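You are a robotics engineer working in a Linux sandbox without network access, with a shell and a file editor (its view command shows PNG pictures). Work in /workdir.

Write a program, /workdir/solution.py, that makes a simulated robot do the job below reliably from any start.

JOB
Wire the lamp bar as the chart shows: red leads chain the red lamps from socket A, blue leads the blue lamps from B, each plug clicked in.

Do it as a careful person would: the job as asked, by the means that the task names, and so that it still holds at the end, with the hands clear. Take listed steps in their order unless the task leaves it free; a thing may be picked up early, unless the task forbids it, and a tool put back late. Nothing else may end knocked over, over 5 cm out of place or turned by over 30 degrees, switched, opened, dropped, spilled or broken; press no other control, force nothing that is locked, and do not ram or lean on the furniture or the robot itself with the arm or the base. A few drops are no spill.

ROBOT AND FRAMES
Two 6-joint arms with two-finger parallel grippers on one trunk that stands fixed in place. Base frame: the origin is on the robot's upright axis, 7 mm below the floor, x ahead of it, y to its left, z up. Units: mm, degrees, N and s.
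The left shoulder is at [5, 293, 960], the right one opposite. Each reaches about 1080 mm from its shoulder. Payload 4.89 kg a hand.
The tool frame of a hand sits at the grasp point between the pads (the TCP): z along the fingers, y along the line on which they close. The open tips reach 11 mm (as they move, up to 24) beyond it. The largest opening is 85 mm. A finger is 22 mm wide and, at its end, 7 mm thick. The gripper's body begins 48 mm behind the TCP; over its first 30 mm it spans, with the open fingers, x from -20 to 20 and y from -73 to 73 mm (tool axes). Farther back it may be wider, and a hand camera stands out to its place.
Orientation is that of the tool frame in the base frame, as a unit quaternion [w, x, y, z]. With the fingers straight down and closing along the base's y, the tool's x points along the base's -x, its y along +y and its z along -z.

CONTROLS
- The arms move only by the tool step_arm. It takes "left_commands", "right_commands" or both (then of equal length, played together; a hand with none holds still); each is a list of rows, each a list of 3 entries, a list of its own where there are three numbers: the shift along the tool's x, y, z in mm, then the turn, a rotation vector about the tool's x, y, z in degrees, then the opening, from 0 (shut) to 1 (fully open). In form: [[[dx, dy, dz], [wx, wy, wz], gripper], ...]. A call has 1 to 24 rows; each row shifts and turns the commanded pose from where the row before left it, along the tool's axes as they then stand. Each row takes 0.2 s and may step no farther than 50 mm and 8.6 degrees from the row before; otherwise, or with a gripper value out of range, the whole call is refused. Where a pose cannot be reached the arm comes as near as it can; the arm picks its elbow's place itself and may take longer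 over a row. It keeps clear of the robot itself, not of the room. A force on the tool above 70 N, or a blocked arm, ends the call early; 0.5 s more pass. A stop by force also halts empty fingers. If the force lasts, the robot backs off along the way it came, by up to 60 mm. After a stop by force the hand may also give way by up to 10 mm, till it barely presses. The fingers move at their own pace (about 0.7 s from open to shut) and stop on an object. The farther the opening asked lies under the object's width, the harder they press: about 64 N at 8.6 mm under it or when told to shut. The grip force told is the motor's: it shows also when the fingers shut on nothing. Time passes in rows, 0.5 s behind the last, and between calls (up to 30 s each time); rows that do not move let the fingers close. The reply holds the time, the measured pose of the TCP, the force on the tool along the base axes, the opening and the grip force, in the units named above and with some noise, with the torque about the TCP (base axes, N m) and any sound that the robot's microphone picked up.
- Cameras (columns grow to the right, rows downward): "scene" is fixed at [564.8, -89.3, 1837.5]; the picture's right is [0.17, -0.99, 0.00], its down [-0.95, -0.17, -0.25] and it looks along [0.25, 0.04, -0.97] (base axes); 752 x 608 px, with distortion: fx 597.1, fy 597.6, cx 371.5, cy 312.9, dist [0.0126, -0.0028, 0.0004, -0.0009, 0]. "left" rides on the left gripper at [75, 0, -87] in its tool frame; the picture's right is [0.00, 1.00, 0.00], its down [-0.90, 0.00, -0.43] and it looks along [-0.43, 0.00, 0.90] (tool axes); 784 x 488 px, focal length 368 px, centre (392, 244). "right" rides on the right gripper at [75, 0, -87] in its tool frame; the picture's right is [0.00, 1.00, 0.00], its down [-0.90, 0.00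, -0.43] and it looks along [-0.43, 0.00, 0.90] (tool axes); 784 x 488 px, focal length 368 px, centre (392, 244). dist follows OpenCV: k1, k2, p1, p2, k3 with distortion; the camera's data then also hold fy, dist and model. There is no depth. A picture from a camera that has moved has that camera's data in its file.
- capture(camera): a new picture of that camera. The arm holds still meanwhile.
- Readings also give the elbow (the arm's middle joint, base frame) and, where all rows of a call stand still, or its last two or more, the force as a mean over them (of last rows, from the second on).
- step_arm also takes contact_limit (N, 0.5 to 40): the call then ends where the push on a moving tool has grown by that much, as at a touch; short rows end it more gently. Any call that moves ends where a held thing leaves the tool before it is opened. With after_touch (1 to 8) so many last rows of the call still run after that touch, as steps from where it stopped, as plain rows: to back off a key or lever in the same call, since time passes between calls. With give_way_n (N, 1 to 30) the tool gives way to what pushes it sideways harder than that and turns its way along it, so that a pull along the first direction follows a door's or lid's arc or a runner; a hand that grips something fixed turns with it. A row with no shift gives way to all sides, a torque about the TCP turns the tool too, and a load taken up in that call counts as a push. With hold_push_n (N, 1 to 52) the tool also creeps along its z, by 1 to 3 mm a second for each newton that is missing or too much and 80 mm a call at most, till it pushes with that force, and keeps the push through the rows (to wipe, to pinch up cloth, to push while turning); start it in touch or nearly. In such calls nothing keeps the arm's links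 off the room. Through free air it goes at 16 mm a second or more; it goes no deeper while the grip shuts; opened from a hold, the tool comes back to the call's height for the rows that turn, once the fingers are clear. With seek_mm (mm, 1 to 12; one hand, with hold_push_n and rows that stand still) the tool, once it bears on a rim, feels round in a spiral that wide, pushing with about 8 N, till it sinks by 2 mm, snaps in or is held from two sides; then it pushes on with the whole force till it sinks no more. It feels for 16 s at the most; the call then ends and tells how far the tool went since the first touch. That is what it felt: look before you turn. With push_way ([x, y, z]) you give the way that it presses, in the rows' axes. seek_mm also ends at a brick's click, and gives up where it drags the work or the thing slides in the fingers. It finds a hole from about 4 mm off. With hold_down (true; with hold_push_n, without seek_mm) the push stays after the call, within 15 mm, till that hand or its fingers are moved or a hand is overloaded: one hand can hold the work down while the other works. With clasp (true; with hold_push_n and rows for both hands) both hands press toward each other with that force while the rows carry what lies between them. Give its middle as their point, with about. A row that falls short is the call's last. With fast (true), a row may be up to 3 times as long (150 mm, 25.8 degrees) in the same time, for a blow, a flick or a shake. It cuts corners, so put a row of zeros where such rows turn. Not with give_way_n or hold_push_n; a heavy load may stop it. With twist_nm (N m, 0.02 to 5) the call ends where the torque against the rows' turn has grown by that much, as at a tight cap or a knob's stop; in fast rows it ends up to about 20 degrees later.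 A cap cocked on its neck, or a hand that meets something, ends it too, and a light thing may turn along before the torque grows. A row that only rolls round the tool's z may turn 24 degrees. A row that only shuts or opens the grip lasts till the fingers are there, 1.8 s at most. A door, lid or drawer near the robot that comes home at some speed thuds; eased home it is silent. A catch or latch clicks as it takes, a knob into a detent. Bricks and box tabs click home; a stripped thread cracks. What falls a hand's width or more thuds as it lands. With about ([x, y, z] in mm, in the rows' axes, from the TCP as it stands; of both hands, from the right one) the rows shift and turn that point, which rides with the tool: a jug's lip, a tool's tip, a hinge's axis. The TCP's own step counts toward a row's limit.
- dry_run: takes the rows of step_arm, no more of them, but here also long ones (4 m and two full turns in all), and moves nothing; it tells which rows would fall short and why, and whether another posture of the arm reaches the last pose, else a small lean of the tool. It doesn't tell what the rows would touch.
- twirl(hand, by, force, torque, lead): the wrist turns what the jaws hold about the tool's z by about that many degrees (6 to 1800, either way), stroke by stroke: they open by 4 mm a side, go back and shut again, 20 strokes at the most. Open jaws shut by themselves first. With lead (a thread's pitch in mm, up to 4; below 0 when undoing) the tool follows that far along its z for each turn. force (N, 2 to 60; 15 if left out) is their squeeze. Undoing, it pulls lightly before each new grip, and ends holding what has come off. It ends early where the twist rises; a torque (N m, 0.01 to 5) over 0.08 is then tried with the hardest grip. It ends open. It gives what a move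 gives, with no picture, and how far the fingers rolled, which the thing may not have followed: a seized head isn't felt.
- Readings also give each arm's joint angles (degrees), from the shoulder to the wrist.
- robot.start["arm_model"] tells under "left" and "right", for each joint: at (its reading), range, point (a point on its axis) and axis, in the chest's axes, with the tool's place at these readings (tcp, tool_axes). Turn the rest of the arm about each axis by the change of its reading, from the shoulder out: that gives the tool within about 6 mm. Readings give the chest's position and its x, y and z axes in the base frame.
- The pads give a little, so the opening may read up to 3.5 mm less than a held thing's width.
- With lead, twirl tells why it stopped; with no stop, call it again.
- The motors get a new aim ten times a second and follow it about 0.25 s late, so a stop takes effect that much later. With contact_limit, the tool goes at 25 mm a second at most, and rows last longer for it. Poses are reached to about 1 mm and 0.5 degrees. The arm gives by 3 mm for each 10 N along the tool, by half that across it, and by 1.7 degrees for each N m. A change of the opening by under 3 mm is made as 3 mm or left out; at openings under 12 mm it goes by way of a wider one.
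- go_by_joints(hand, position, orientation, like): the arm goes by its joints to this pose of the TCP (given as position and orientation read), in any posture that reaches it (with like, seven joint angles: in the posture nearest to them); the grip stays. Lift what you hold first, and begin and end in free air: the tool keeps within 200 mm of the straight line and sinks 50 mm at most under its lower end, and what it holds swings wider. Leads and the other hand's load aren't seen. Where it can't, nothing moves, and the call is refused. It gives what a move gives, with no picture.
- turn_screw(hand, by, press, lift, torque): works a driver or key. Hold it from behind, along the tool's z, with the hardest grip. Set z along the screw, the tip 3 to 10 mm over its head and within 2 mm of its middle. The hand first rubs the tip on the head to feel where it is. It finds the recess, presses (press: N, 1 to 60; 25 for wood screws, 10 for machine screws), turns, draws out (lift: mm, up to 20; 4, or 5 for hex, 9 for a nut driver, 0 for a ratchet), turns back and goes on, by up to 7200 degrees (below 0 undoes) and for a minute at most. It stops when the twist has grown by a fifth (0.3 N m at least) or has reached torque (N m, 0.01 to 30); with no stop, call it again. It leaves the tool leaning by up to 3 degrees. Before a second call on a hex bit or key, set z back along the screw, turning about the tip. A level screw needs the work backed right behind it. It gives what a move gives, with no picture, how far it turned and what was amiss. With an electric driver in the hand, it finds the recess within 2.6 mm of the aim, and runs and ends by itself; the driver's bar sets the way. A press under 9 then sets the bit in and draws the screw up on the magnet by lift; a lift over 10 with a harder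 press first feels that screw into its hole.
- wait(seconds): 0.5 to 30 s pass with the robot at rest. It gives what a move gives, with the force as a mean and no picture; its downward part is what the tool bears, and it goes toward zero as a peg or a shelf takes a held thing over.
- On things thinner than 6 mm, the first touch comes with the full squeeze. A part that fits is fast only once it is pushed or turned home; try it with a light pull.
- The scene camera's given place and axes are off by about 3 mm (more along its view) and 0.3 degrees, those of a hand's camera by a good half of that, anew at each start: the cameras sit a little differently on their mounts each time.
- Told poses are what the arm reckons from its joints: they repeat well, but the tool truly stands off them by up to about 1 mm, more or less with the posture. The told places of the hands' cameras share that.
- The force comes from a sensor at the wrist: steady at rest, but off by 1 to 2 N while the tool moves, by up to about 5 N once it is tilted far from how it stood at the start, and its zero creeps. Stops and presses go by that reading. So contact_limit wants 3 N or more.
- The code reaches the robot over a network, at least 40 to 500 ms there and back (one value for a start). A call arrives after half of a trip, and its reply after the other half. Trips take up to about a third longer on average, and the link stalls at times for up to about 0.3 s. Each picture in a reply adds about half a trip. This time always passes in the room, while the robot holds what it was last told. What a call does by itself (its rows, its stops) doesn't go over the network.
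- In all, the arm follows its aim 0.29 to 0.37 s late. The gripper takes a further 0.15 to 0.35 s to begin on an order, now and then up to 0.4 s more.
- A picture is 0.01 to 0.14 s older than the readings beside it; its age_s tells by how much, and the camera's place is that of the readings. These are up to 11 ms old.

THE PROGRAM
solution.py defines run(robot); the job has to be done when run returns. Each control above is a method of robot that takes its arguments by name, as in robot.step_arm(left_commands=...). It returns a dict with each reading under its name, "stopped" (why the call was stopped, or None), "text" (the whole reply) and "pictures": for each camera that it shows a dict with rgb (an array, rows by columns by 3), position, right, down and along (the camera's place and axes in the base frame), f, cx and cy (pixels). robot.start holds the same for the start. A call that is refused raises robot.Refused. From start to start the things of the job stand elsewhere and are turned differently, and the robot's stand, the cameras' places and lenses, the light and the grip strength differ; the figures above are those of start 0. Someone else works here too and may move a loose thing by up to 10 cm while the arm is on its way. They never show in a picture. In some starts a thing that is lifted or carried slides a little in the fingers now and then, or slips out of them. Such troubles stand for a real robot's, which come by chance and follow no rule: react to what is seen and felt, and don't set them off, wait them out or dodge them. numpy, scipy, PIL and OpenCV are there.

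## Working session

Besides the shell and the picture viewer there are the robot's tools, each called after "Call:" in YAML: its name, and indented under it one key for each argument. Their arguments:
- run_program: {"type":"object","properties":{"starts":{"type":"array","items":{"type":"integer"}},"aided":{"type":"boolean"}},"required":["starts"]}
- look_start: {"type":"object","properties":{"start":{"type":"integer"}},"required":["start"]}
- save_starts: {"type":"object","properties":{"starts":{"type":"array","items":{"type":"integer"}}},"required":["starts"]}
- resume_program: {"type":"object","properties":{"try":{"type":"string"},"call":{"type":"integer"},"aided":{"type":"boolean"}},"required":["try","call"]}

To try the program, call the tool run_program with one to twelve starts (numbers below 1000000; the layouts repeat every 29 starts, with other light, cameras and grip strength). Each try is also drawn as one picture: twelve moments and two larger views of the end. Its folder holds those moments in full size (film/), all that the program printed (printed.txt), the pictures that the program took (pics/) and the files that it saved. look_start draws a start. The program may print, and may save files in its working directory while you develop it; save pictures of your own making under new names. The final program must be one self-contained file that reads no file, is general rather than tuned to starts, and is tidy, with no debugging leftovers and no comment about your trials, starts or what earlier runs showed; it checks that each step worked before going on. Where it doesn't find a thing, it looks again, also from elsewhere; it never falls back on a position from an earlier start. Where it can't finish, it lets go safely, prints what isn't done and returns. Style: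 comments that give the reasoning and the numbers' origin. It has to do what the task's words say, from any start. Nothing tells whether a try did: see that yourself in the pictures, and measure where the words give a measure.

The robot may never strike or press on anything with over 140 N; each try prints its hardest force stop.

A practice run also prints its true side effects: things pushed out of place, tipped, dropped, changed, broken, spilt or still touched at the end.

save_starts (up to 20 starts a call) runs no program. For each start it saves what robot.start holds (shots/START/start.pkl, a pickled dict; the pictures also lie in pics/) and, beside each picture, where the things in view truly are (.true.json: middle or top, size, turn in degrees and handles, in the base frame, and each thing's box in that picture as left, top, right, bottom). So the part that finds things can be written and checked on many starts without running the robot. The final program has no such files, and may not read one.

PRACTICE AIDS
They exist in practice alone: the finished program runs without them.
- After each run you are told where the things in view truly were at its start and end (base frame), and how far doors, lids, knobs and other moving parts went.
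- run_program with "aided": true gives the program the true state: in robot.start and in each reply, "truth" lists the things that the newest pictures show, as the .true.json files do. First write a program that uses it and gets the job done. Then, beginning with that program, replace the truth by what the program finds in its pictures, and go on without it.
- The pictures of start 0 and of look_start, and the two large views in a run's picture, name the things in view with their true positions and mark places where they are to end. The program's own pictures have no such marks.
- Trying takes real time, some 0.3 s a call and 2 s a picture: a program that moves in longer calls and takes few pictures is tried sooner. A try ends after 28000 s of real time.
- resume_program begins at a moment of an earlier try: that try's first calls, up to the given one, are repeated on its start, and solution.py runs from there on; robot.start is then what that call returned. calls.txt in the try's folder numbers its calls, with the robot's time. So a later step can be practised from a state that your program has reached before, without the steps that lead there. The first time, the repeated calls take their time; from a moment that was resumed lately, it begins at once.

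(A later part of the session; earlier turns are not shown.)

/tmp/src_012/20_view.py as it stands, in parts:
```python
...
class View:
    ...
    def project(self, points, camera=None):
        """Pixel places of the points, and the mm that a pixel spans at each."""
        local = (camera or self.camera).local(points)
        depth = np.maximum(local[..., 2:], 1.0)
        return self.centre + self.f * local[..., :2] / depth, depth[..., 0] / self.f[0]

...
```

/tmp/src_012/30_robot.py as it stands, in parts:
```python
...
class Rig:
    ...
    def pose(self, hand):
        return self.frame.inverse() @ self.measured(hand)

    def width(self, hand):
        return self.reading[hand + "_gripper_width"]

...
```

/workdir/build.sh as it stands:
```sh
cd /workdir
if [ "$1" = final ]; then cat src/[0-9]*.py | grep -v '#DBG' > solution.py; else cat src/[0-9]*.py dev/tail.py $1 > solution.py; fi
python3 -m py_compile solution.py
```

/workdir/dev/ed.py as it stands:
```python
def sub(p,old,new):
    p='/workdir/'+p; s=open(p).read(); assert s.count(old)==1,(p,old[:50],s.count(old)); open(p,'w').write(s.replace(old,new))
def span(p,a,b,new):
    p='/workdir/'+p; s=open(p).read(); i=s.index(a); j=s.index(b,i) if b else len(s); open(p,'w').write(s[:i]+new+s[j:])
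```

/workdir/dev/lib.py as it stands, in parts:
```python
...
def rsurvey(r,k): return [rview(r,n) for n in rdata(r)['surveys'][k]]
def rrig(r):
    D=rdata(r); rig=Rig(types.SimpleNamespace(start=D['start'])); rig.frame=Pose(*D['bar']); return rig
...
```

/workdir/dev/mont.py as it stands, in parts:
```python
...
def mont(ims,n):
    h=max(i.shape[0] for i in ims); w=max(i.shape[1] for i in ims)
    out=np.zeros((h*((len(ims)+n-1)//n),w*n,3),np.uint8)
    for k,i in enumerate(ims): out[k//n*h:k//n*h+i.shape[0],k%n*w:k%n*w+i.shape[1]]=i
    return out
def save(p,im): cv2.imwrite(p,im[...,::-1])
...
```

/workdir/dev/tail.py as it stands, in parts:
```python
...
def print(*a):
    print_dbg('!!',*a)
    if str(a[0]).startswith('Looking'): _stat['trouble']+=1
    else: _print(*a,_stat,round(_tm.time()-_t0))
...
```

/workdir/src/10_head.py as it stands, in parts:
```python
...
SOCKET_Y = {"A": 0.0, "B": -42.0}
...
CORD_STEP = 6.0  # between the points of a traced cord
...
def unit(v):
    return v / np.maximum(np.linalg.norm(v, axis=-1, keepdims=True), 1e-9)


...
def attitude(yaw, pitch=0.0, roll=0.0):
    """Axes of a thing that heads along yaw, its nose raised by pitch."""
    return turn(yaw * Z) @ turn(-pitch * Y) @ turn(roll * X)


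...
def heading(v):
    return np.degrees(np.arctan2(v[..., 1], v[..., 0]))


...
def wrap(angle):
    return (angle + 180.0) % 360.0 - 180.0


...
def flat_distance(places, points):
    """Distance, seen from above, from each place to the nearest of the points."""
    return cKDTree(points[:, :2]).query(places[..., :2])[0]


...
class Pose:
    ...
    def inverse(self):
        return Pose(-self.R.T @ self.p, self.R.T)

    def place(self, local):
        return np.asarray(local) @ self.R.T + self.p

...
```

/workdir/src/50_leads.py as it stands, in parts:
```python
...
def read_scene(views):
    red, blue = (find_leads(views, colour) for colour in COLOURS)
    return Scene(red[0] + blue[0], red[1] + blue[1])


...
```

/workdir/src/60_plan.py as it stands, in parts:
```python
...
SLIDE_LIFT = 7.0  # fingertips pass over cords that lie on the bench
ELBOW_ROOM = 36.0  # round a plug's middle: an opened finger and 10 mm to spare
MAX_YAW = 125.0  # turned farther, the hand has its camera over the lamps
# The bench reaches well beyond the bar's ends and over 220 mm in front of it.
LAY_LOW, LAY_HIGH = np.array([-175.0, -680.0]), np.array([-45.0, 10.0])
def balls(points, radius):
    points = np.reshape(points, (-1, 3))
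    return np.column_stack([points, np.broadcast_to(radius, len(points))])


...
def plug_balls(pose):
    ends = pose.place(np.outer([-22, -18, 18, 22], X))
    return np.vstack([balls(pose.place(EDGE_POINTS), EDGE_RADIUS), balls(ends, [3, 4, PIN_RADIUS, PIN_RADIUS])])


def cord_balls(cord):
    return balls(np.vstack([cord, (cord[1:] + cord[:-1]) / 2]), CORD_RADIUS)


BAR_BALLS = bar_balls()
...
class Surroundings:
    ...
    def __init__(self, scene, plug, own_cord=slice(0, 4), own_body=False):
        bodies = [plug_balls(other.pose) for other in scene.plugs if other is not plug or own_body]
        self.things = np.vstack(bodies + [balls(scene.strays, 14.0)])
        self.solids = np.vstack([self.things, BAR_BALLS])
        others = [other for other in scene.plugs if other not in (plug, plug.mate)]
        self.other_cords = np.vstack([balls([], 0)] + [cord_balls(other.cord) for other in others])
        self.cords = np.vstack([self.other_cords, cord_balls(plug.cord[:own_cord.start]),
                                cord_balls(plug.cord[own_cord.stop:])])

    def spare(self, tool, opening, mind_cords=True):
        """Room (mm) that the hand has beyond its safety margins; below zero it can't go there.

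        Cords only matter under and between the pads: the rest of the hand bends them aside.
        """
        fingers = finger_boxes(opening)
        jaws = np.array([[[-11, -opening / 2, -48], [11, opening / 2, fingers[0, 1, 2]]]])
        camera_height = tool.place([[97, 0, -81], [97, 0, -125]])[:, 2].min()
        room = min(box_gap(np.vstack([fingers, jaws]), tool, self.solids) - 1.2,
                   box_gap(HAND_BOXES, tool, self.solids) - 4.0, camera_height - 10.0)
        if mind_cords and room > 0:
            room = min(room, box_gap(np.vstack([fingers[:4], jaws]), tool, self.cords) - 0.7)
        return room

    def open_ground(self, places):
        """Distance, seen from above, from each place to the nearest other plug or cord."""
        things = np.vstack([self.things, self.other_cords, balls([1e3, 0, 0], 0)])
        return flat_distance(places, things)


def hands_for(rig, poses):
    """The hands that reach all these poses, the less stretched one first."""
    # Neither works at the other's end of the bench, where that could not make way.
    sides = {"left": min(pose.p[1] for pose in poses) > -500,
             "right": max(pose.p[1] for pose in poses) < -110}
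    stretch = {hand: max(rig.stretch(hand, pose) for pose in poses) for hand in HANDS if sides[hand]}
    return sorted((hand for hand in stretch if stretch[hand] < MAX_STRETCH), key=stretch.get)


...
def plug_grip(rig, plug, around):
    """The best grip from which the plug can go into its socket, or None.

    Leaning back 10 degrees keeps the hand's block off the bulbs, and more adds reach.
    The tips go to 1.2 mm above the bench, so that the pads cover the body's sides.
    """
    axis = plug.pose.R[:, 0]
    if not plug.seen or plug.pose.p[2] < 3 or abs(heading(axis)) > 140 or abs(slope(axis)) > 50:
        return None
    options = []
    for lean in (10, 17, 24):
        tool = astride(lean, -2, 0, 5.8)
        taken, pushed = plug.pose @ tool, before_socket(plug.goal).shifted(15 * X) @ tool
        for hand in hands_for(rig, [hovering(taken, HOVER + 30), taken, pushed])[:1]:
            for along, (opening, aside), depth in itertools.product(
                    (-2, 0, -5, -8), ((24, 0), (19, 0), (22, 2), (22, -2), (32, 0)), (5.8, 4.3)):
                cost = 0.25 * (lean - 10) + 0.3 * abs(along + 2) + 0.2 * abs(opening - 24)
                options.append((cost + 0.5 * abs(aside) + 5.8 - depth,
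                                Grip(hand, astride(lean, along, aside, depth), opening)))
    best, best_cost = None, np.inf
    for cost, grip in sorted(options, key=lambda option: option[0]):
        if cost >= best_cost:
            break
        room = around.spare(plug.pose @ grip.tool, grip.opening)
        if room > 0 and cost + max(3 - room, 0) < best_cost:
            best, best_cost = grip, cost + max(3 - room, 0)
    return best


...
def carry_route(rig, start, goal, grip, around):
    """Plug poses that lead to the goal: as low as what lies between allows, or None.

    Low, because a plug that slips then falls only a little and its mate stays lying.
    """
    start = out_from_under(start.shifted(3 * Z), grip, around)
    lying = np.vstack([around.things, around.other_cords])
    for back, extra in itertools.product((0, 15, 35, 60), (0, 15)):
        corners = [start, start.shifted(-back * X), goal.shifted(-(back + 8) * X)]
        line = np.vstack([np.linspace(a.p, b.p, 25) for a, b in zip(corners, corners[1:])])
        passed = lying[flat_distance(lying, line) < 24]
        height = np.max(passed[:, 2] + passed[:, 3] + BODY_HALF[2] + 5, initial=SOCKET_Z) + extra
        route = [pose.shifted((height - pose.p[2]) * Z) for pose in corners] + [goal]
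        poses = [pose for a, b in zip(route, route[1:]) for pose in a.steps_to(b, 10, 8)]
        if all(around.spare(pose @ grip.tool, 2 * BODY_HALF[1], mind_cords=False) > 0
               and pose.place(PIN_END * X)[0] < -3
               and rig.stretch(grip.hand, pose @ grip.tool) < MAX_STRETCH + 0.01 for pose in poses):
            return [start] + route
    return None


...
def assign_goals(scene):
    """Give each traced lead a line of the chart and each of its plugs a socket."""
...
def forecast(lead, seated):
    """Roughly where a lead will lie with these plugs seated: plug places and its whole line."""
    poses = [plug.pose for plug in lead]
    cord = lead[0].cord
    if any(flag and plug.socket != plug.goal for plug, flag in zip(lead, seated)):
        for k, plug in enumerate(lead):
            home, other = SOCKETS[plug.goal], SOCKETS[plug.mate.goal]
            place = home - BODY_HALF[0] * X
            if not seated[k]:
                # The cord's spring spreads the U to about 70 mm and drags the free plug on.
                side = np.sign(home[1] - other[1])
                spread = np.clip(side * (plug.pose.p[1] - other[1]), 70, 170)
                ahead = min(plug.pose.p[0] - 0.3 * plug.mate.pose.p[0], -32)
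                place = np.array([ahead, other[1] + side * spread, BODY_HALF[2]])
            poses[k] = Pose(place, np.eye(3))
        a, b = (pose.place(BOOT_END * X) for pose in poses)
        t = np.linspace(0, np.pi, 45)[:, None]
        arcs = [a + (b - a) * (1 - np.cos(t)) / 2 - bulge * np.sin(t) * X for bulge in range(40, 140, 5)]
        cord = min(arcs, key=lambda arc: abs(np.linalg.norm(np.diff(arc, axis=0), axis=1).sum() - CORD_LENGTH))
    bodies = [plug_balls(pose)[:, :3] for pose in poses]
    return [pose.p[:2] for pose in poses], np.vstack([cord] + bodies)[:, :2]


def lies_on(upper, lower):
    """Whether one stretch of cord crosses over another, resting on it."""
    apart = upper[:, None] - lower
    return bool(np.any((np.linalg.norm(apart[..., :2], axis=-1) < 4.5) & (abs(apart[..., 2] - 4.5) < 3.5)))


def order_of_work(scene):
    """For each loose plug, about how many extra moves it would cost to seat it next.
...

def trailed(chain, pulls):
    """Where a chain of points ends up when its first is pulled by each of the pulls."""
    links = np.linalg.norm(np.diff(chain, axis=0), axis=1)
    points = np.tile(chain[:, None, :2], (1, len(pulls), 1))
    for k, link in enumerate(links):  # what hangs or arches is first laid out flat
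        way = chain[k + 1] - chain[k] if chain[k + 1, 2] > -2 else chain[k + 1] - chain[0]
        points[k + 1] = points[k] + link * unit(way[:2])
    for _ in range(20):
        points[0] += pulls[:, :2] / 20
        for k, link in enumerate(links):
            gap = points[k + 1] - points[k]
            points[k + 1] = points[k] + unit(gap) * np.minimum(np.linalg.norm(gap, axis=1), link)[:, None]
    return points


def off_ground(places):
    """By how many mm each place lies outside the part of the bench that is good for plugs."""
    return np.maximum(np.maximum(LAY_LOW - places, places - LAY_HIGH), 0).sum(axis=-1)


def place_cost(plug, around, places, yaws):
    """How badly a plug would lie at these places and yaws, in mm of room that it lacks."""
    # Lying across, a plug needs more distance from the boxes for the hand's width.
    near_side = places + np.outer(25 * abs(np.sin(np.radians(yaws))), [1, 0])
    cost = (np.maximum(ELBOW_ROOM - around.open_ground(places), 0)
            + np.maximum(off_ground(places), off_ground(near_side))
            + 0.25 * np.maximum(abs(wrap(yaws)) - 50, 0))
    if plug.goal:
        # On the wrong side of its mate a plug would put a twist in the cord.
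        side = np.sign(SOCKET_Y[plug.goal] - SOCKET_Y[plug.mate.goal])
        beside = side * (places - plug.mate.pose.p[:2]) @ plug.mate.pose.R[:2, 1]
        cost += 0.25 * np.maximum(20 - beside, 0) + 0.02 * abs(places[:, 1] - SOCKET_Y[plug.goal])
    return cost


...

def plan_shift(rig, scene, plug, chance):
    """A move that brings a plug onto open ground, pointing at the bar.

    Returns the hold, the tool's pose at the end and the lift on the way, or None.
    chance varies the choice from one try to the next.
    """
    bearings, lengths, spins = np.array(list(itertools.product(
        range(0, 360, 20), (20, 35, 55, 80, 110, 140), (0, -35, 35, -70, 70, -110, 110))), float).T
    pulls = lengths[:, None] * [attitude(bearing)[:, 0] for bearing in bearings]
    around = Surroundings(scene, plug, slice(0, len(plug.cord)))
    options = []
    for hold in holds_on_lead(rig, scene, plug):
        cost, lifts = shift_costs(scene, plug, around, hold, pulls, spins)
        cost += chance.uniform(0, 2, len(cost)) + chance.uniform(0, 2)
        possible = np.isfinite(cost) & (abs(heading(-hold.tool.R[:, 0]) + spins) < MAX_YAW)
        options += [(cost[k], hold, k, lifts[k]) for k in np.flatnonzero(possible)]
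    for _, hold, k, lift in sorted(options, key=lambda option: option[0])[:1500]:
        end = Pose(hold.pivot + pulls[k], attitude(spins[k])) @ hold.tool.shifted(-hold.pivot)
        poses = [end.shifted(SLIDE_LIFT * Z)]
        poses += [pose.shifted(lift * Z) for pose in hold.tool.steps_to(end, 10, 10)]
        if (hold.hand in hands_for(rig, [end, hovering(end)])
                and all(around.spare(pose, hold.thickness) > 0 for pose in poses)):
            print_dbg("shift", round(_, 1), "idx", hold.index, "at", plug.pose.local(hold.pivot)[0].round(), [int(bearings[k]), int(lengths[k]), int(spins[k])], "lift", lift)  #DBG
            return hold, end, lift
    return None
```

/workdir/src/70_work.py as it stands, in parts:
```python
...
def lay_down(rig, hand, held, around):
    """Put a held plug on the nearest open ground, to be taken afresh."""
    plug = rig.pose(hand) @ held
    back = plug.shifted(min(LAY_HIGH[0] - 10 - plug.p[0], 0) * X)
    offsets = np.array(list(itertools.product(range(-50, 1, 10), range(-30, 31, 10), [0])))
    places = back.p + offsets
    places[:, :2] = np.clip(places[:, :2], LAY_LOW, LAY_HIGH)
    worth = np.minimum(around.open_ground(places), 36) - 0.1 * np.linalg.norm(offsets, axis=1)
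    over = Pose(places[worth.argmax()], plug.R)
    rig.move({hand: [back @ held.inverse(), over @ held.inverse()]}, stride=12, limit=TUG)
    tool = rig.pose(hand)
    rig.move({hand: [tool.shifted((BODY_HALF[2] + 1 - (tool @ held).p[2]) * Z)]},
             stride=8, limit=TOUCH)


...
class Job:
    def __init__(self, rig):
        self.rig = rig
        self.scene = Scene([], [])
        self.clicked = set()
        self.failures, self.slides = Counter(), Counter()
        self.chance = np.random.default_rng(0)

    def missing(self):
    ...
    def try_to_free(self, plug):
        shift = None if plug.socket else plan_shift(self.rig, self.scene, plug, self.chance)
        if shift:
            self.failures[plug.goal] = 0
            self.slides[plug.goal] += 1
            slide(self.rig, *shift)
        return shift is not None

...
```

View /workdir/v/a.png

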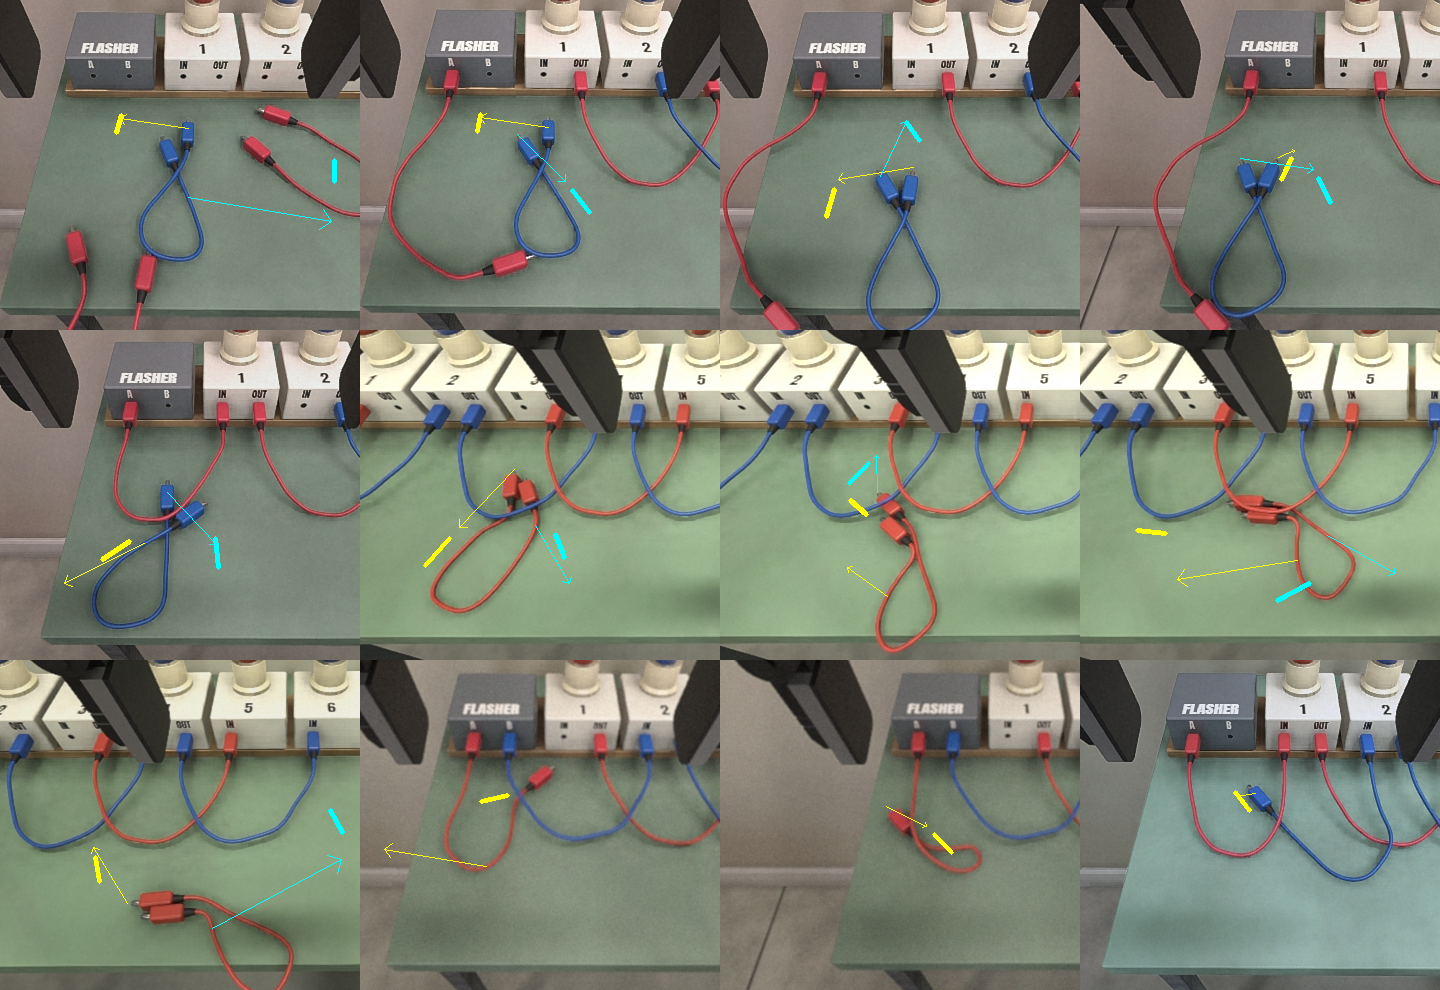

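```bash
cd /workdir/dev; cat > slides.py <<'E'
from lib import *
import re
from multiprocessing import Pool
def one(a):
    r,k,k2,piv,mv,pp=a
    s1=read_scene(rsurvey(r,k)); s2=read_scene(rsurvey(r,k2))
    p=min(s1.plugs,key=lambda q:np.linalg.norm(q.pose.p-pp)); idx=np.linalg.norm(p.cord-piv,axis=1).argmin()
    pull=attitude(mv[0])[:,0]*mv[1]
    if not p.mate: return None
    q=min([q for q in s2.plugs if q.colour==p.colour and q.mate and not q.socket and len(q.cord)>idx],key=lambda q:np.linalg.norm(q.cord[idx]-piv-pull))
    rigid=(piv+pull+attitude(mv[2])@(p.pose.p-piv))[:2]; ch=trailed(np.vstack([p.cord[idx::-1],p.pose.p]),pull[None]); tr=ch[-1,0]
    d=tr-rigid; y0=heading(p.pose.R[:,0])
    return idx,r,k,mv,round((q.pose.p[:2]-rigid)@d/max(d@d,1),2),round(np.linalg.norm(d)),round(np.linalg.norm(q.pose.p[:2]-rigid)),round(np.linalg.norm(q.pose.p[:2]-tr)),'yaw',round(y0+mv[2]),round(float(heading(ch[-1,0]-ch[-2,0]))),round(heading(q.pose.R[:,0])),'back',round(np.linalg.norm((q.cord[idx]-piv-pull)[:2])),'mate',p.mate.socket or round((q.mate.pose.p-p.mate.pose.p)@pull/(pull@pull),2)
if __name__=='__main__':
    J=[]
    for d in sorted(glob.glob('/workdir/runs/01[0234]_*')):
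        r=d.split('/')[-1]; L=[l for l in open(d+'/log.txt') if l.startswith(('SURVEY','shift','FREE'))]
        for i,l in enumerate(L):
            if l.startswith('shift'):
                k=[int(x.split()[1]) for x in L[:i] if x.startswith('SURVEY')][-1]
                a,b=[np.array(x.split(),float) for x in re.findall(r'\[(.*?)\]',l)]
                J.append((r,k,k+1,a,b,np.array(eval(re.search(r'\[.*\]',L[i+1]).group()))))
    for o in sorted(filter(None,Pool(2).map(one,J)),key=lambda o:o[0]): print(*o)
E
timeout 570 python3 slides.py
```

```text
0 010_start1 19 [240.  20.   0.] 1.79 4 20 19 yaw 44 52 44 back 8 mate 6 IN
0 013_start24 15 [240.  20.   0.] -0.16 14 3 17 yaw -6 27 -14 back 22 mate A
2 010_start4 16 [220.  20. -35.] 0.06 27 7 27 yaw -16 26 -10 back 6 mate 0.17
2 010_start5 16 [180.  55.   0.] 1.4 14 64 62 yaw 23 6 64 back 84 mate 3 IN
2 012_start17 14 [200.  55.   0.] -1.29 11 15 26 yaw 40 24 70 back 4 mate 5 IN
2 012_start8 13 [160.  35.  35.] 21.01 1 21 20 yaw -35 -42 -74 back 5 mate 3 OUT
2 013_start23 12 [180.  80.   0.] -0.77 19 17 35 yaw -32 -3 -73 back 8 mate 1 OUT
2 014_start21 9 [240.  80.   0.] 0.01 35 6 35 yaw -3 54 -7 back 12 mate 0.3
2 014_start28 32 [40. 20.  0.] -0.18 20 23 32 yaw 21 17 62 back 3 mate 2 IN
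3 012_start12 9 [120.  55.  35.] -0.03 48 2 50 yaw 9 -48 13 back 3 mate 0.27
3 012_start12 12 [140.  55.   0.] -3.99 3 15 18 yaw -46 -41 -66 back 8 mate 1 OUT
3 013_start23 18 [160.  80.  35.] -11.43 1 18 19 yaw -24 -25 -63 back 12 mate 3 OUT
3 014_start28 30 [220.  55. -35.] -3.05 4 13 17 yaw 40 50 29 back 6 mate 0.05
4 010_start4 11 [140.  20.   0.] -0.05 14 13 19 yaw 3 -2 10 back 21 mate 3 IN
4 010_start4 15 [220.  80.   0.] 1.28 6 16 14 yaw 29 39 19 back 23 mate 0.54
4 010_start5 11 [160.  55.   0.] -1.65 11 25 35 yaw -36 -26 -83 back 18 mate 2 OUT
4 010_start5 17 [200.  80. -35.] -5.23 3 18 21 yaw 29 26 66 back 13 mate 3 IN
4 010_start6 18 [140.  55.   0.] 1.69 10 17 9 yaw -23 -36 -67 back 17 mate 2 OUT
4 012_start15 16 [140.  55.   0.] 2.2 7 16 10 yaw -22 -39 -51 back 6 mate A
4 012_start17 10 [160.  80.   0.] -14.06 1 19 20 yaw -21 -20 -52 back 10 mate B
4 012_start7 13 [240.  35.   0.] 0.89 9 27 25 yaw 44 50 48 back 25 mate 2 IN
4 014_start21 6 [140.  80.   0.] 0.09 17 2 15 yaw -20 -36 -21 back 1 mate 0.84
5 010_start21 16 [180.  80.   0.] -1.79 12 23 35 yaw -12 -3 -52 back 11 mate 1 OUT
5 012_start13 12 [180.  80.   0.] -7.0 3 22 25 yaw 2 1 32 back 13 mate 2 IN
5 012_start8 10 [140.  80.   0.] 0.15 7 2 6 yaw -32 -38 -33 back 1 mate 0.79
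5 013_start19 15 [160.  80.   0.] -4.09 5 19 24 yaw -25 -21 -53 back 14 mate B
5 014_start21 24 [140.  55. -35.] 0.03 39 4 38 yaw 42 33 40 back 3 mate 0.09
6 010_start21 18 [180.  55. -35.] -0.26 21 6 27 yaw 43 46 45 back 2 mate 0.44
6 014_start27 14 [180.  80.   0.] 20.83 1 21 20 yaw -3 0 23 back 17 mate 5 IN
6 014_start27 16 [120.  80.   0.] 0.38 24 33 34 yaw -35 -53 -36 back 32 mate 1 OUT
6 014_start28 19 [80. 80.  0.] 0.05 71 5 67 yaw -10 -77 -14 back 4 mate 0.92
6 014_start28 27 [120.  80.   0.] -0.41 7 3 9 yaw -47 -59 -44 back 0 mate 0.89
7 012_start10 11 [220. 110.   0.] 0.68 10 15 13 yaw 33 39 45 back 18 mate 2 IN
7 012_start16 14 [280.  20.   0.] 1.06 15 19 10 yaw 54 54 69 back 25 mate A
7 013_start23 15 [140.  80.   0.] 0.09 19 2 18 yaw -21 -34 -23 back 2 mate 0.32
7 014_start26 7 [160. 110.   0.] 11.41 1 21 21 yaw -17 -20 -50 back 13 mate 3 OUT
7 014_start28 22 [280.  80.   0.] 0.06 69 4 65 yaw 24 75 28 back 2 mate 0.95
7 014_start28 24 [280.  80.   0.] 0.04 70 4 67 yaw 23 74 27 back 0 mate 0.96
7 014_start28 29 [280. 140.   0.] 0.69 102 71 34 yaw -2 93 75 back 7 mate 0.55
9 010_start2 12 [340. 140.   0.] 1.61 46 114 91 yaw 133 159 92 back 94 mate 6 IN
9 010_start21 15 [240.  80.   0.] 0.71 77 80 62 yaw -17 21 -12 back 80 mate 1 OUT
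9 010_start5 14 [240. 110.   0.] 0.01 79 4 78 yaw -7 46 -8 back 7 mate 0.25
9 010_start6 15 [120. 110.   0.] 0.79 61 110 100 yaw -11 -49 -12 back 112 mate 0.0
9 010_start6 16 [120. 110.   0.] 0.09 60 6 55 yaw -12 -50 -17 back 3 mate 0.54
9 012_start16 12 [240.  80.  35.] 3.54 5 28 24 yaw 33 47 43 back 36 mate A
9 012_start16 13 [260.  20.   0.] 1.18 11 15 7 yaw 43 52 54 back 20 mate A
9 012_start7 12 [240.  80.   0.] 0.77 25 40 35 yaw 36 50 44 back 35 mate 2 IN
9 013_start22 14 [220.  80.   0.] 4.86 4 23 19 yaw 33 40 58 back 20 mate 2 IN
9 013_start22 16 [240. 110.   0.] 0.41 82 35 49 yaw 17 40 53 back 5 mate 0.27
9 013_start22 17 [300.  80.   0.] 0.46 80 37 44 yaw 53 37 84 back 5 mate 0.41
9 013_start22 19 [320. 140.   0.] 0.27 79 21 58 yaw 95 133 119 back 5 mate 0.43
9 014_start26 13 [300. 110.   0.] 0.6 108 74 55 yaw 5 99 19 back 62 mate 2 OUT
9 014_start28 17 [120. 110.   0.] 0.26 58 16 43 yaw -2 -52 -17 back 1 mate 0.75
9 014_start28 18 [260.  80.   0.] 0.14 64 10 55 yaw 19 53 28 back 7 mate 0.91
9 014_start28 20 [280.  80.   0.] 0.09 78 9 71 yaw 25 60 33 back 3 mate 0.9
9 014_start28 21 [100.  80.   0.] 0.17 70 13 58 yaw -10 -51 -16 back 3 mate 0.84
9 014_start28 23 [100.  80.   0.] 0.11 65 8 58 yaw -11 -53 -18 back 1 mate 0.91
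9 014_start28 28 [340.  20.   0.] 0.06 20 6 19 yaw -7 -7 -2 back 2 mate 0.94
10 010_start21 12 [200. 140.   0.] 0.15 47 9 40 yaw 37 24 126 back 90 mate 3 OUT
10 010_start28 13 [260. 110.   0.] 0.08 106 9 98 yaw -1 51 7 back 4 mate 0.64
11 012_start17 12 [120. 110. -35.] 0.65 14 37 36 yaw -44 -45 -43 back 43 mate A
12 010_start2 11 [240. 140.   0.] 0.54 115 137 133 yaw -41 50 133 back 28 mate 6 IN
12 010_start28 19 [100. 140.   0.] 0.01 74 23 76 yaw -37 -71 -39 back 30 mate 0.25
12 012_start16 11 [100. 110.  35.] 0.4 128 55 79 yaw -5 -52 -2 back 69 mate A
12 013_start22 18 [220.  80.  35.] 0.43 92 41 53 yaw 122 52 95 back 3 mate 1.03
12 014_start28 26 [80. 80.  0.] 0.53 87 48 43 yaw -13 -46 -47 back 6 mate 0.55
15 010_start28 21 [280.  20.   0.] 1.18 22 28 11 yaw 17 16 31 back 1 mate B
15 010_start5 13 [100. 140.   0.] 0.31 161 56 113 yaw 22 -42 -7 back 7 mate 0.58
15 014_start21 22 [100. 140.   0.] -2.88 6 17 23 yaw -82 -78 -64 back 8 mate A
18 010_start28 18 [100. 140.   0.] 0.25 155 54 121 yaw 19 -48 -40 back 10 mate B
18 012_start16 15 [40. 20.  0.] 0.97 24 31 21 yaw 69 70 76 back 24 mate A
```

```bash
cd /workdir/dev; cat > b.py <<'E'
from ed import *
span('src/60_plan.py','def trailed(','def off_ground','')
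span('src/60_plan.py','def place_cost(','def plan_shift','''def place_cost(plug, around, places, yaws, mate_moves):
    """How badly a plug would lie at these places and yaws, in mm of room that it lacks."""
    # Lying across, a plug needs more distance from the boxes for the hand's width.
    near_side = places + np.outer(25 * abs(np.sin(np.radians(yaws))), X)
    cost = np.maximum(off_ground(places), off_ground(near_side))
    cost += 0.25 * np.maximum(abs(wrap(yaws)) - 50, 0)
    room = around.open_ground(places)
    if plug.mate:
        mates = plug.mate.pose.p + mate_moves
        room = np.minimum(room, np.linalg.norm(places - mates, axis=1) - 10)
        # On the wrong side of its mate a plug would put a twist in the cord, and from
        # too near a seated one it springs back.
        side = np.sign(SOCKET_Y[plug.goal] - SOCKET_Y[plug.mate.goal])
        beside = side * (places - mates) @ plug.mate.pose.R[:, 1]
        cost += 0.25 * np.maximum((U_WIDTH + 15 if plug.mate.socket else 20) - beside, 0)
        cost += 0.02 * abs(places[:, 1] - SOCKET_Y[plug.goal])
        cost += 0.5 * off_ground(mates) * (not plug.mate.socket)
    return cost + np.maximum(ELBOW_ROOM - room, 0)


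def cord_cost(plug, hold, pulls, spins):
    """How badly the rest of the cord would lie after each pull and spin of a hold.

    It has to stay slack. Bends under 30 mm in radius at its ends would spring open
    and fling the plug about.
    """
    chord = plug.cord[-1] - hold.pivot - pulls
    slack = CORD_STEP * (len(plug.cord) - hold.index) - np.linalg.norm(chord, axis=1)
    ways = (heading(plug.cord[hold.index + 2] - hold.pivot) + spins,
            heading(plug.cord[-1] - plug.cord[-3]))
    bends = [np.radians(abs(wrap(way - heading(chord)))) for way in ways]
    lacking = 30 * sum(bend - np.sin(bend) for bend in bends) - slack
    return np.where(slack > 25, 0.15 * np.maximum(lacking, 0), np.inf)


def shift_costs(scene, plug, around, hold, pulls, spins):
    """The cost of each pull and spin of a hold, and how high the hold must be lifted for it.

    The cord is stiff enough for the plug to move as one with the hand. A loose mate
    comes along too, nearly all the way once the hold is 40 mm down the cord.
    """
    near_part = np.vstack([plug.pose.p, hold.pivot, plug.cord[:hold.index + 2]])
    far_part = plug.cord[min(hold.index + 12, len(plug.cord) - 1):]
    follows = 0.0
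    if plug.mate and not plug.mate.socket:
        far_part = np.vstack([far_part, plug_balls(plug.mate.pose)[:, :3]])
        follows = min(0.15 + 0.11 * hold.index, 0.9)
    arm = plug.pose.p - hold.pivot
    arm = arm + unit(arm * [1, 1, 0]) * max(-plug.pose.p[2], 0)  # what hangs has to come up first
    places = hold.pivot + pulls + [attitude(spin) @ arm for spin in spins]
    cost = place_cost(plug, around, places, heading(plug.pose.R[:, 0]) + spins, follows * pulls)
    cost += cord_cost(plug, hold, pulls, spins)

    # The moving cord shoves other loose plugs ahead of it.
    swept = np.linspace(0.2 * pulls, pulls, 10)
    for other in scene.plugs:
        if other not in (plug, plug.mate) and not other.socket:
            cost += 5 * (flat_distance(other.pose.p - 0.7 * swept, plug.cord).min(axis=0) < 10)
    # Over its own lead the plug has to be lifted, the more the farther it droops from the
    # hold. That only parts the two if it is the upper one.
    hops = flat_distance(near_part[:, None, None] + swept, far_part).min(axis=(0, 1)) < 6
    cost += hops * (1 + 0.5 * hold.index + 10 * lies_on(far_part, plug.cord[:hold.index + 8]))
    lifts = np.where(hops, min(22 + 4 * hold.index, 50), SLIDE_LIFT)

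    # Other things equal: short moves, holds near the plug, and away from the bench's edges.
    cost += (0.04 * np.linalg.norm(pulls, axis=1) + 0.03 * abs(spins) * (1 + 0.2 * hold.index)
             + 0.4 * hold.index + 2 * (hold.thickness < 10)
             + 0.3 * np.maximum(off_ground(hold.pivot + pulls) - 30, 0))
    return cost, lifts


''')
sub('src/60_plan.py',"""    return np.maximum(np.maximum(LAY_LOW - places, places - LAY_HIGH), 0).sum(axis=-1)""",
"""    return abs(places[:, :2] - np.clip(places[:, :2], LAY_LOW, LAY_HIGH)).sum(axis=1)""")
sub('src/60_plan.py',"def plan_shift(rig, scene, plug, chance):","def plan_shift(rig, scene, plug, tries):")
sub('src/60_plan.py',"""    chance varies the choice from one try to the next.
""","""    With each try that did not free the plug the moves get longer and more varied.
""")
sub('src/60_plan.py',"""    options = []
    for hold in holds_on_lead""","""    chance = np.random.default_rng(tries)
    options = []
    for hold in holds_on_lead""")
sub('src/60_plan.py',"""        cost += chance.uniform(0, 2, len(cost)) + chance.uniform(0, 2)
""","""        cost += min(tries, 4) * (chance.uniform(0, 2, len(cost)) + chance.uniform(0, 3)
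                                 + 2 * (lengths < 50))
""")
sub('src/60_plan.py',"MAX_YAW = 125.0","U_WIDTH = 70.0  # the cord's spring pushes a loose plug at least this far from a seated mate\nMAX_YAW = 125.0")
sub('src/60_plan.py',"""                # The cord's spring spreads the U to about 70 mm and drags the free plug on.
""","""                # The cord's spring spreads the U and drags the free plug on.
""")
sub('src/60_plan.py',"other[1]), 70, 170)","other[1]), U_WIDTH, 170)")
span('src/60_plan.py',"        bodies = [plug_balls(other.pose) for other in scene.plugs if other is not plug or own_body]","    def spare(",'''        bodies = {other: plug_balls(other.pose) for other in scene.plugs
                  if other is not plug or own_body}
        others = [other for other in scene.plugs if other not in (plug, plug.mate)]
        strays = balls(scene.strays, 14.0)
        cords = [cord_balls(other.cord) for other in others]
        own = [cord_balls(plug.cord[:own_cord.start]), cord_balls(plug.cord[own_cord.stop:])]
        self.things = np.vstack([strays, *bodies.values()])
        self.solids = np.vstack([self.things, BAR_BALLS])
        self.cords = np.vstack(cords + own)
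        self.foreign = np.vstack([strays, *cords, *map(bodies.get, others)])

''')
span('src/60_plan.py','''        """Distance, seen from above, from each place to the nearest other plug''',"def hands_for",'''        """Distance, seen from above, from each place to the nearest other lead or thing."""
        return flat_distance(places, self.foreign)


''')
sub('src/60_plan.py',"np.vstack([around.things, around.other_cords])","np.vstack([around.things, around.foreign])")
sub('src/70_work.py',"""    worth = np.minimum(around.open_ground(places), 36) - 0.1 * np.linalg.norm(offsets, axis=1)
""","""    room = np.minimum(around.open_ground(places), flat_distance(places, around.things))
    worth = np.minimum(room, ELBOW_ROOM) - 0.1 * np.linalg.norm(offsets, axis=1)
""")
sub('src/70_work.py',"        self.chance = np.random.default_rng(0)\n","")
sub('src/70_work.py',"        shift = None if plug.socket else plan_shift(self.rig, self.scene, plug, self.chance)\n","""        \"\"\"Shift a loose plug to where it can be gripped; returns whether there was a way.\"\"\"
        tries = self.slides[plug.goal]
        shift = None if plug.socket else plan_shift(self.rig, self.scene, plug, tries)
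""")
E
python3 b.py; python3 -c "
from scipy.spatial import cKDTree; import numpy as np
print(cKDTree(np.zeros((0,2))).query(np.zeros((3,2)))[0])"
cat > a.py <<'E'
from lib import *
ims=[]
import os
CASES=[('014_start28',1,'blue',2),('014_start28',17,'blue',2),('014_start28',19,'blue',2),('014_start28',20,'blue',2),('014_start28',27,'blue',2),('013_start22',16,'red',3),('013_start22',17,'red',3),('013_start22',18,'red',3),('013_start22',19,'red',3),('012_start16',11,'red',2),('012_start16',13,'red',2),('012_start7',12,'blue',2)]
for r,k,n,i in CASES:
    V=rsurvey(r,k); sc=read_scene(V); assign_goals(sc); rig=rrig(r); C=order_of_work(sc)
    P=sorted([p for p in C if p.colour==n and (k!=1 or p.goal in('B','2 IN'))],key=C.get); v=V[i]; im=v.rgb.copy()
    for p,col in zip(P,[(255,255,0),(0,255,255)]):
        print(r,k,p.goal,round(C[p],1),end=' '); t=time.time()
        s=plan_shift(rig,sc,p,0)
        if s:
            h,e,l=s; q=e@h.tool.inverse()@p.pose; U=lambda x:v.project(x)[0].round().astype(np.int32)
            cv2.arrowedLine(im,U(h.pivot),U((e@h.tool.inverse()).place(h.pivot)),col,1); cv2.line(im,U(q.place(-15*X)),U(q.place(15*X)),col,3)
    c=v.project(np.array([-130,np.mean([p.pose.p[1] for p in P]),0]))[0].astype(int); u=np.clip(c[0],180,600); ims.append(im[70:400,u-180:u+180][::-1,::-1])
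print(time.time()-t)
save('/workdir/v/a.png',mont(ims,4))
E
python3 a.py
```

```text
[inf inf inf]
014_start28 1 B 1.8 shift 4.4 idx 0 at 9.0 [80, 80, 0] lift 22.0
014_start28 1 2 IN 4.3 shift 13.5 idx 6 at -56.0 [260, 140, -35] lift 7.0
014_start28 17 B 0.9 shift 7.8 idx 0 at 9.0 [80, 80, 0] lift 22.0
014_start28 17 2 IN 1.7 shift 17.4 idx 0 at 28.0 [220, 80, 0] lift 22.0
014_start28 19 B 0.9 shift 6.6 idx 0 at 28.0 [100, 80, 0] lift 22.0
014_start28 19 2 IN 1.7 shift 15.4 idx 0 at 17.0 [260, 80, 0] lift 22.0
014_start28 20 B 1.3 shift 18.3 idx 7 at -62.0 [260, 35, 70] lift 50.0
014_start28 20 2 IN 1.7 shift 18.5 idx 0 at 28.0 [260, 80, 0] lift 22.0
014_start28 27 B 3.1 shift 17.2 idx 7 at -64.0 [300, 35, 70] lift 50.0
014_start28 27 2 IN 3.6 shift 16.6 idx 0 at 9.0 [240, 110, 0] lift 22.0
013_start22 16 1 OUT 1.2 shift 8.8 idx 0 at 28.0 [160, 80, 0] lift 22.0
013_start22 16 3 IN 3.3 shift 8.0 idx 3 at -42.0 [220, 80, 0] lift 7.0
013_start22 17 1 OUT 1.6 shift 18.4 idx 6 at -41.0 [100, 35, -35] lift 7.0
013_start22 17 3 IN 4.4 shift 7.4 idx 0 at 28.0 [20, 55, -70] lift 7.0
013_start22 18 1 OUT 2.5 shift 17.7 idx 5 at -39.0 [200, 55, -35] lift 7.0
013_start22 18 3 IN 3.4 shift 20.8 idx 12 at -88.0 [260, 55, -70] lift 7.0
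013_start22 19 3 IN 1.8 shift 18.1 idx 9 at -75.0 [340, 55, -70] lift 7.0
013_start22 19 1 OUT 2.0 shift 28.1 idx 7 at -47.0 [20, 35, -110] lift 50.0
012_start16 11 1 IN 0.0 shift 8.3 idx 12 at -87.0 [220, 35, 0] lift 7.0
012_start16 13 1 IN 0.3 shift 8.7 idx 0 at 28.0 [240, 140, 0] lift 22.0
012_start7 12 B 0.5 shift 1.1 idx 0 at 9.0 [80, 20, 0] lift 7.0
0.505242109298706
```

View /workdir/v/a.png

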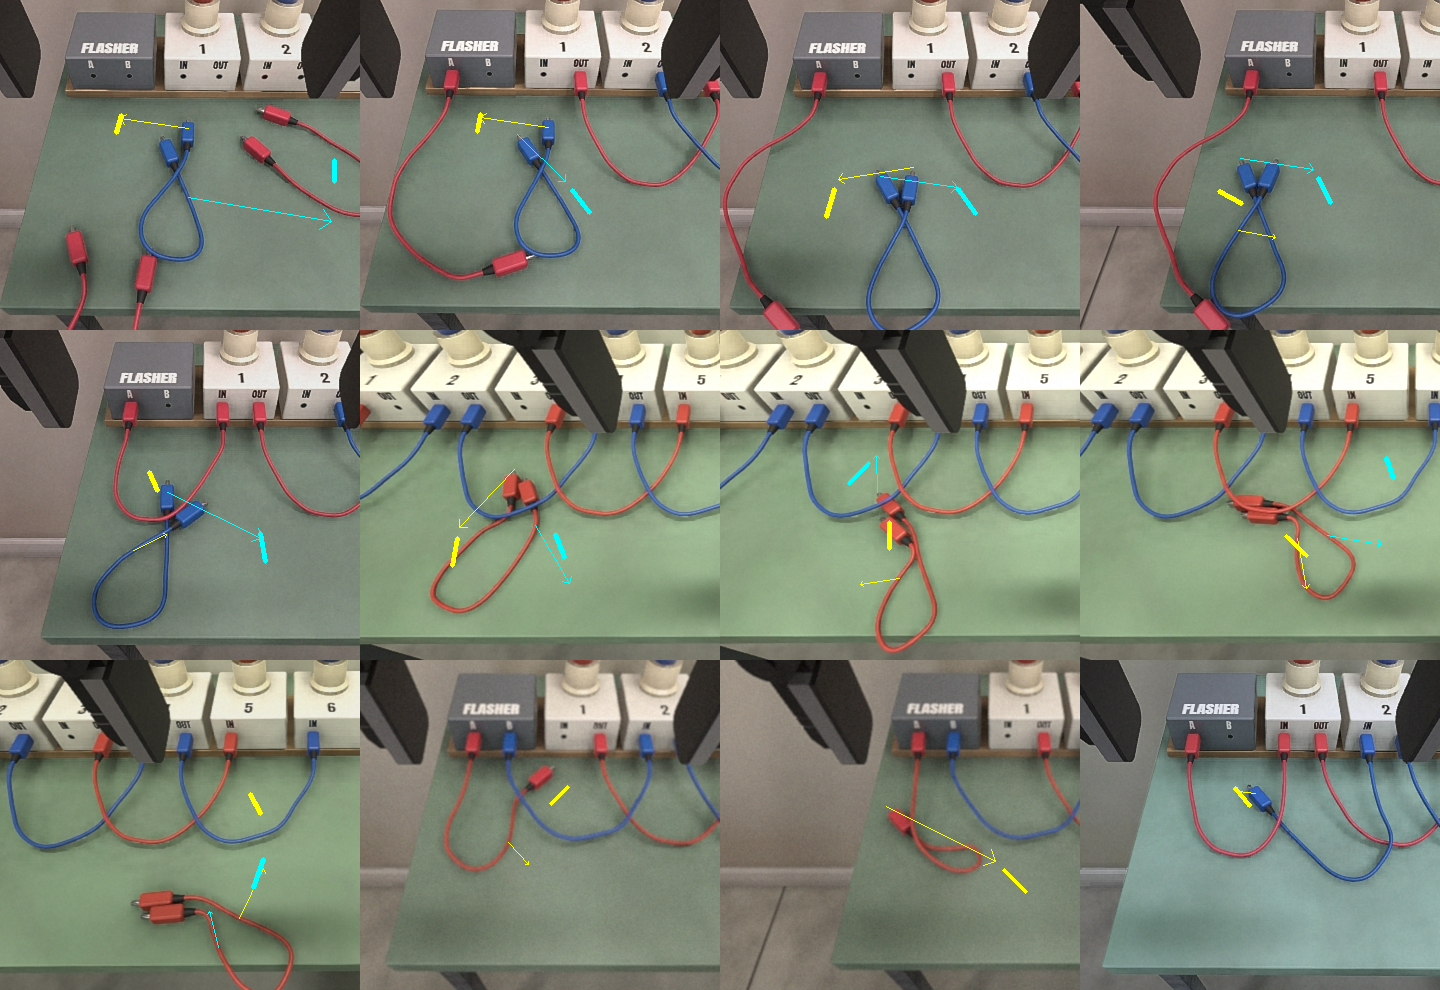

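```bash
cd /workdir; sh build.sh && echo ok
```

```text
ok
```

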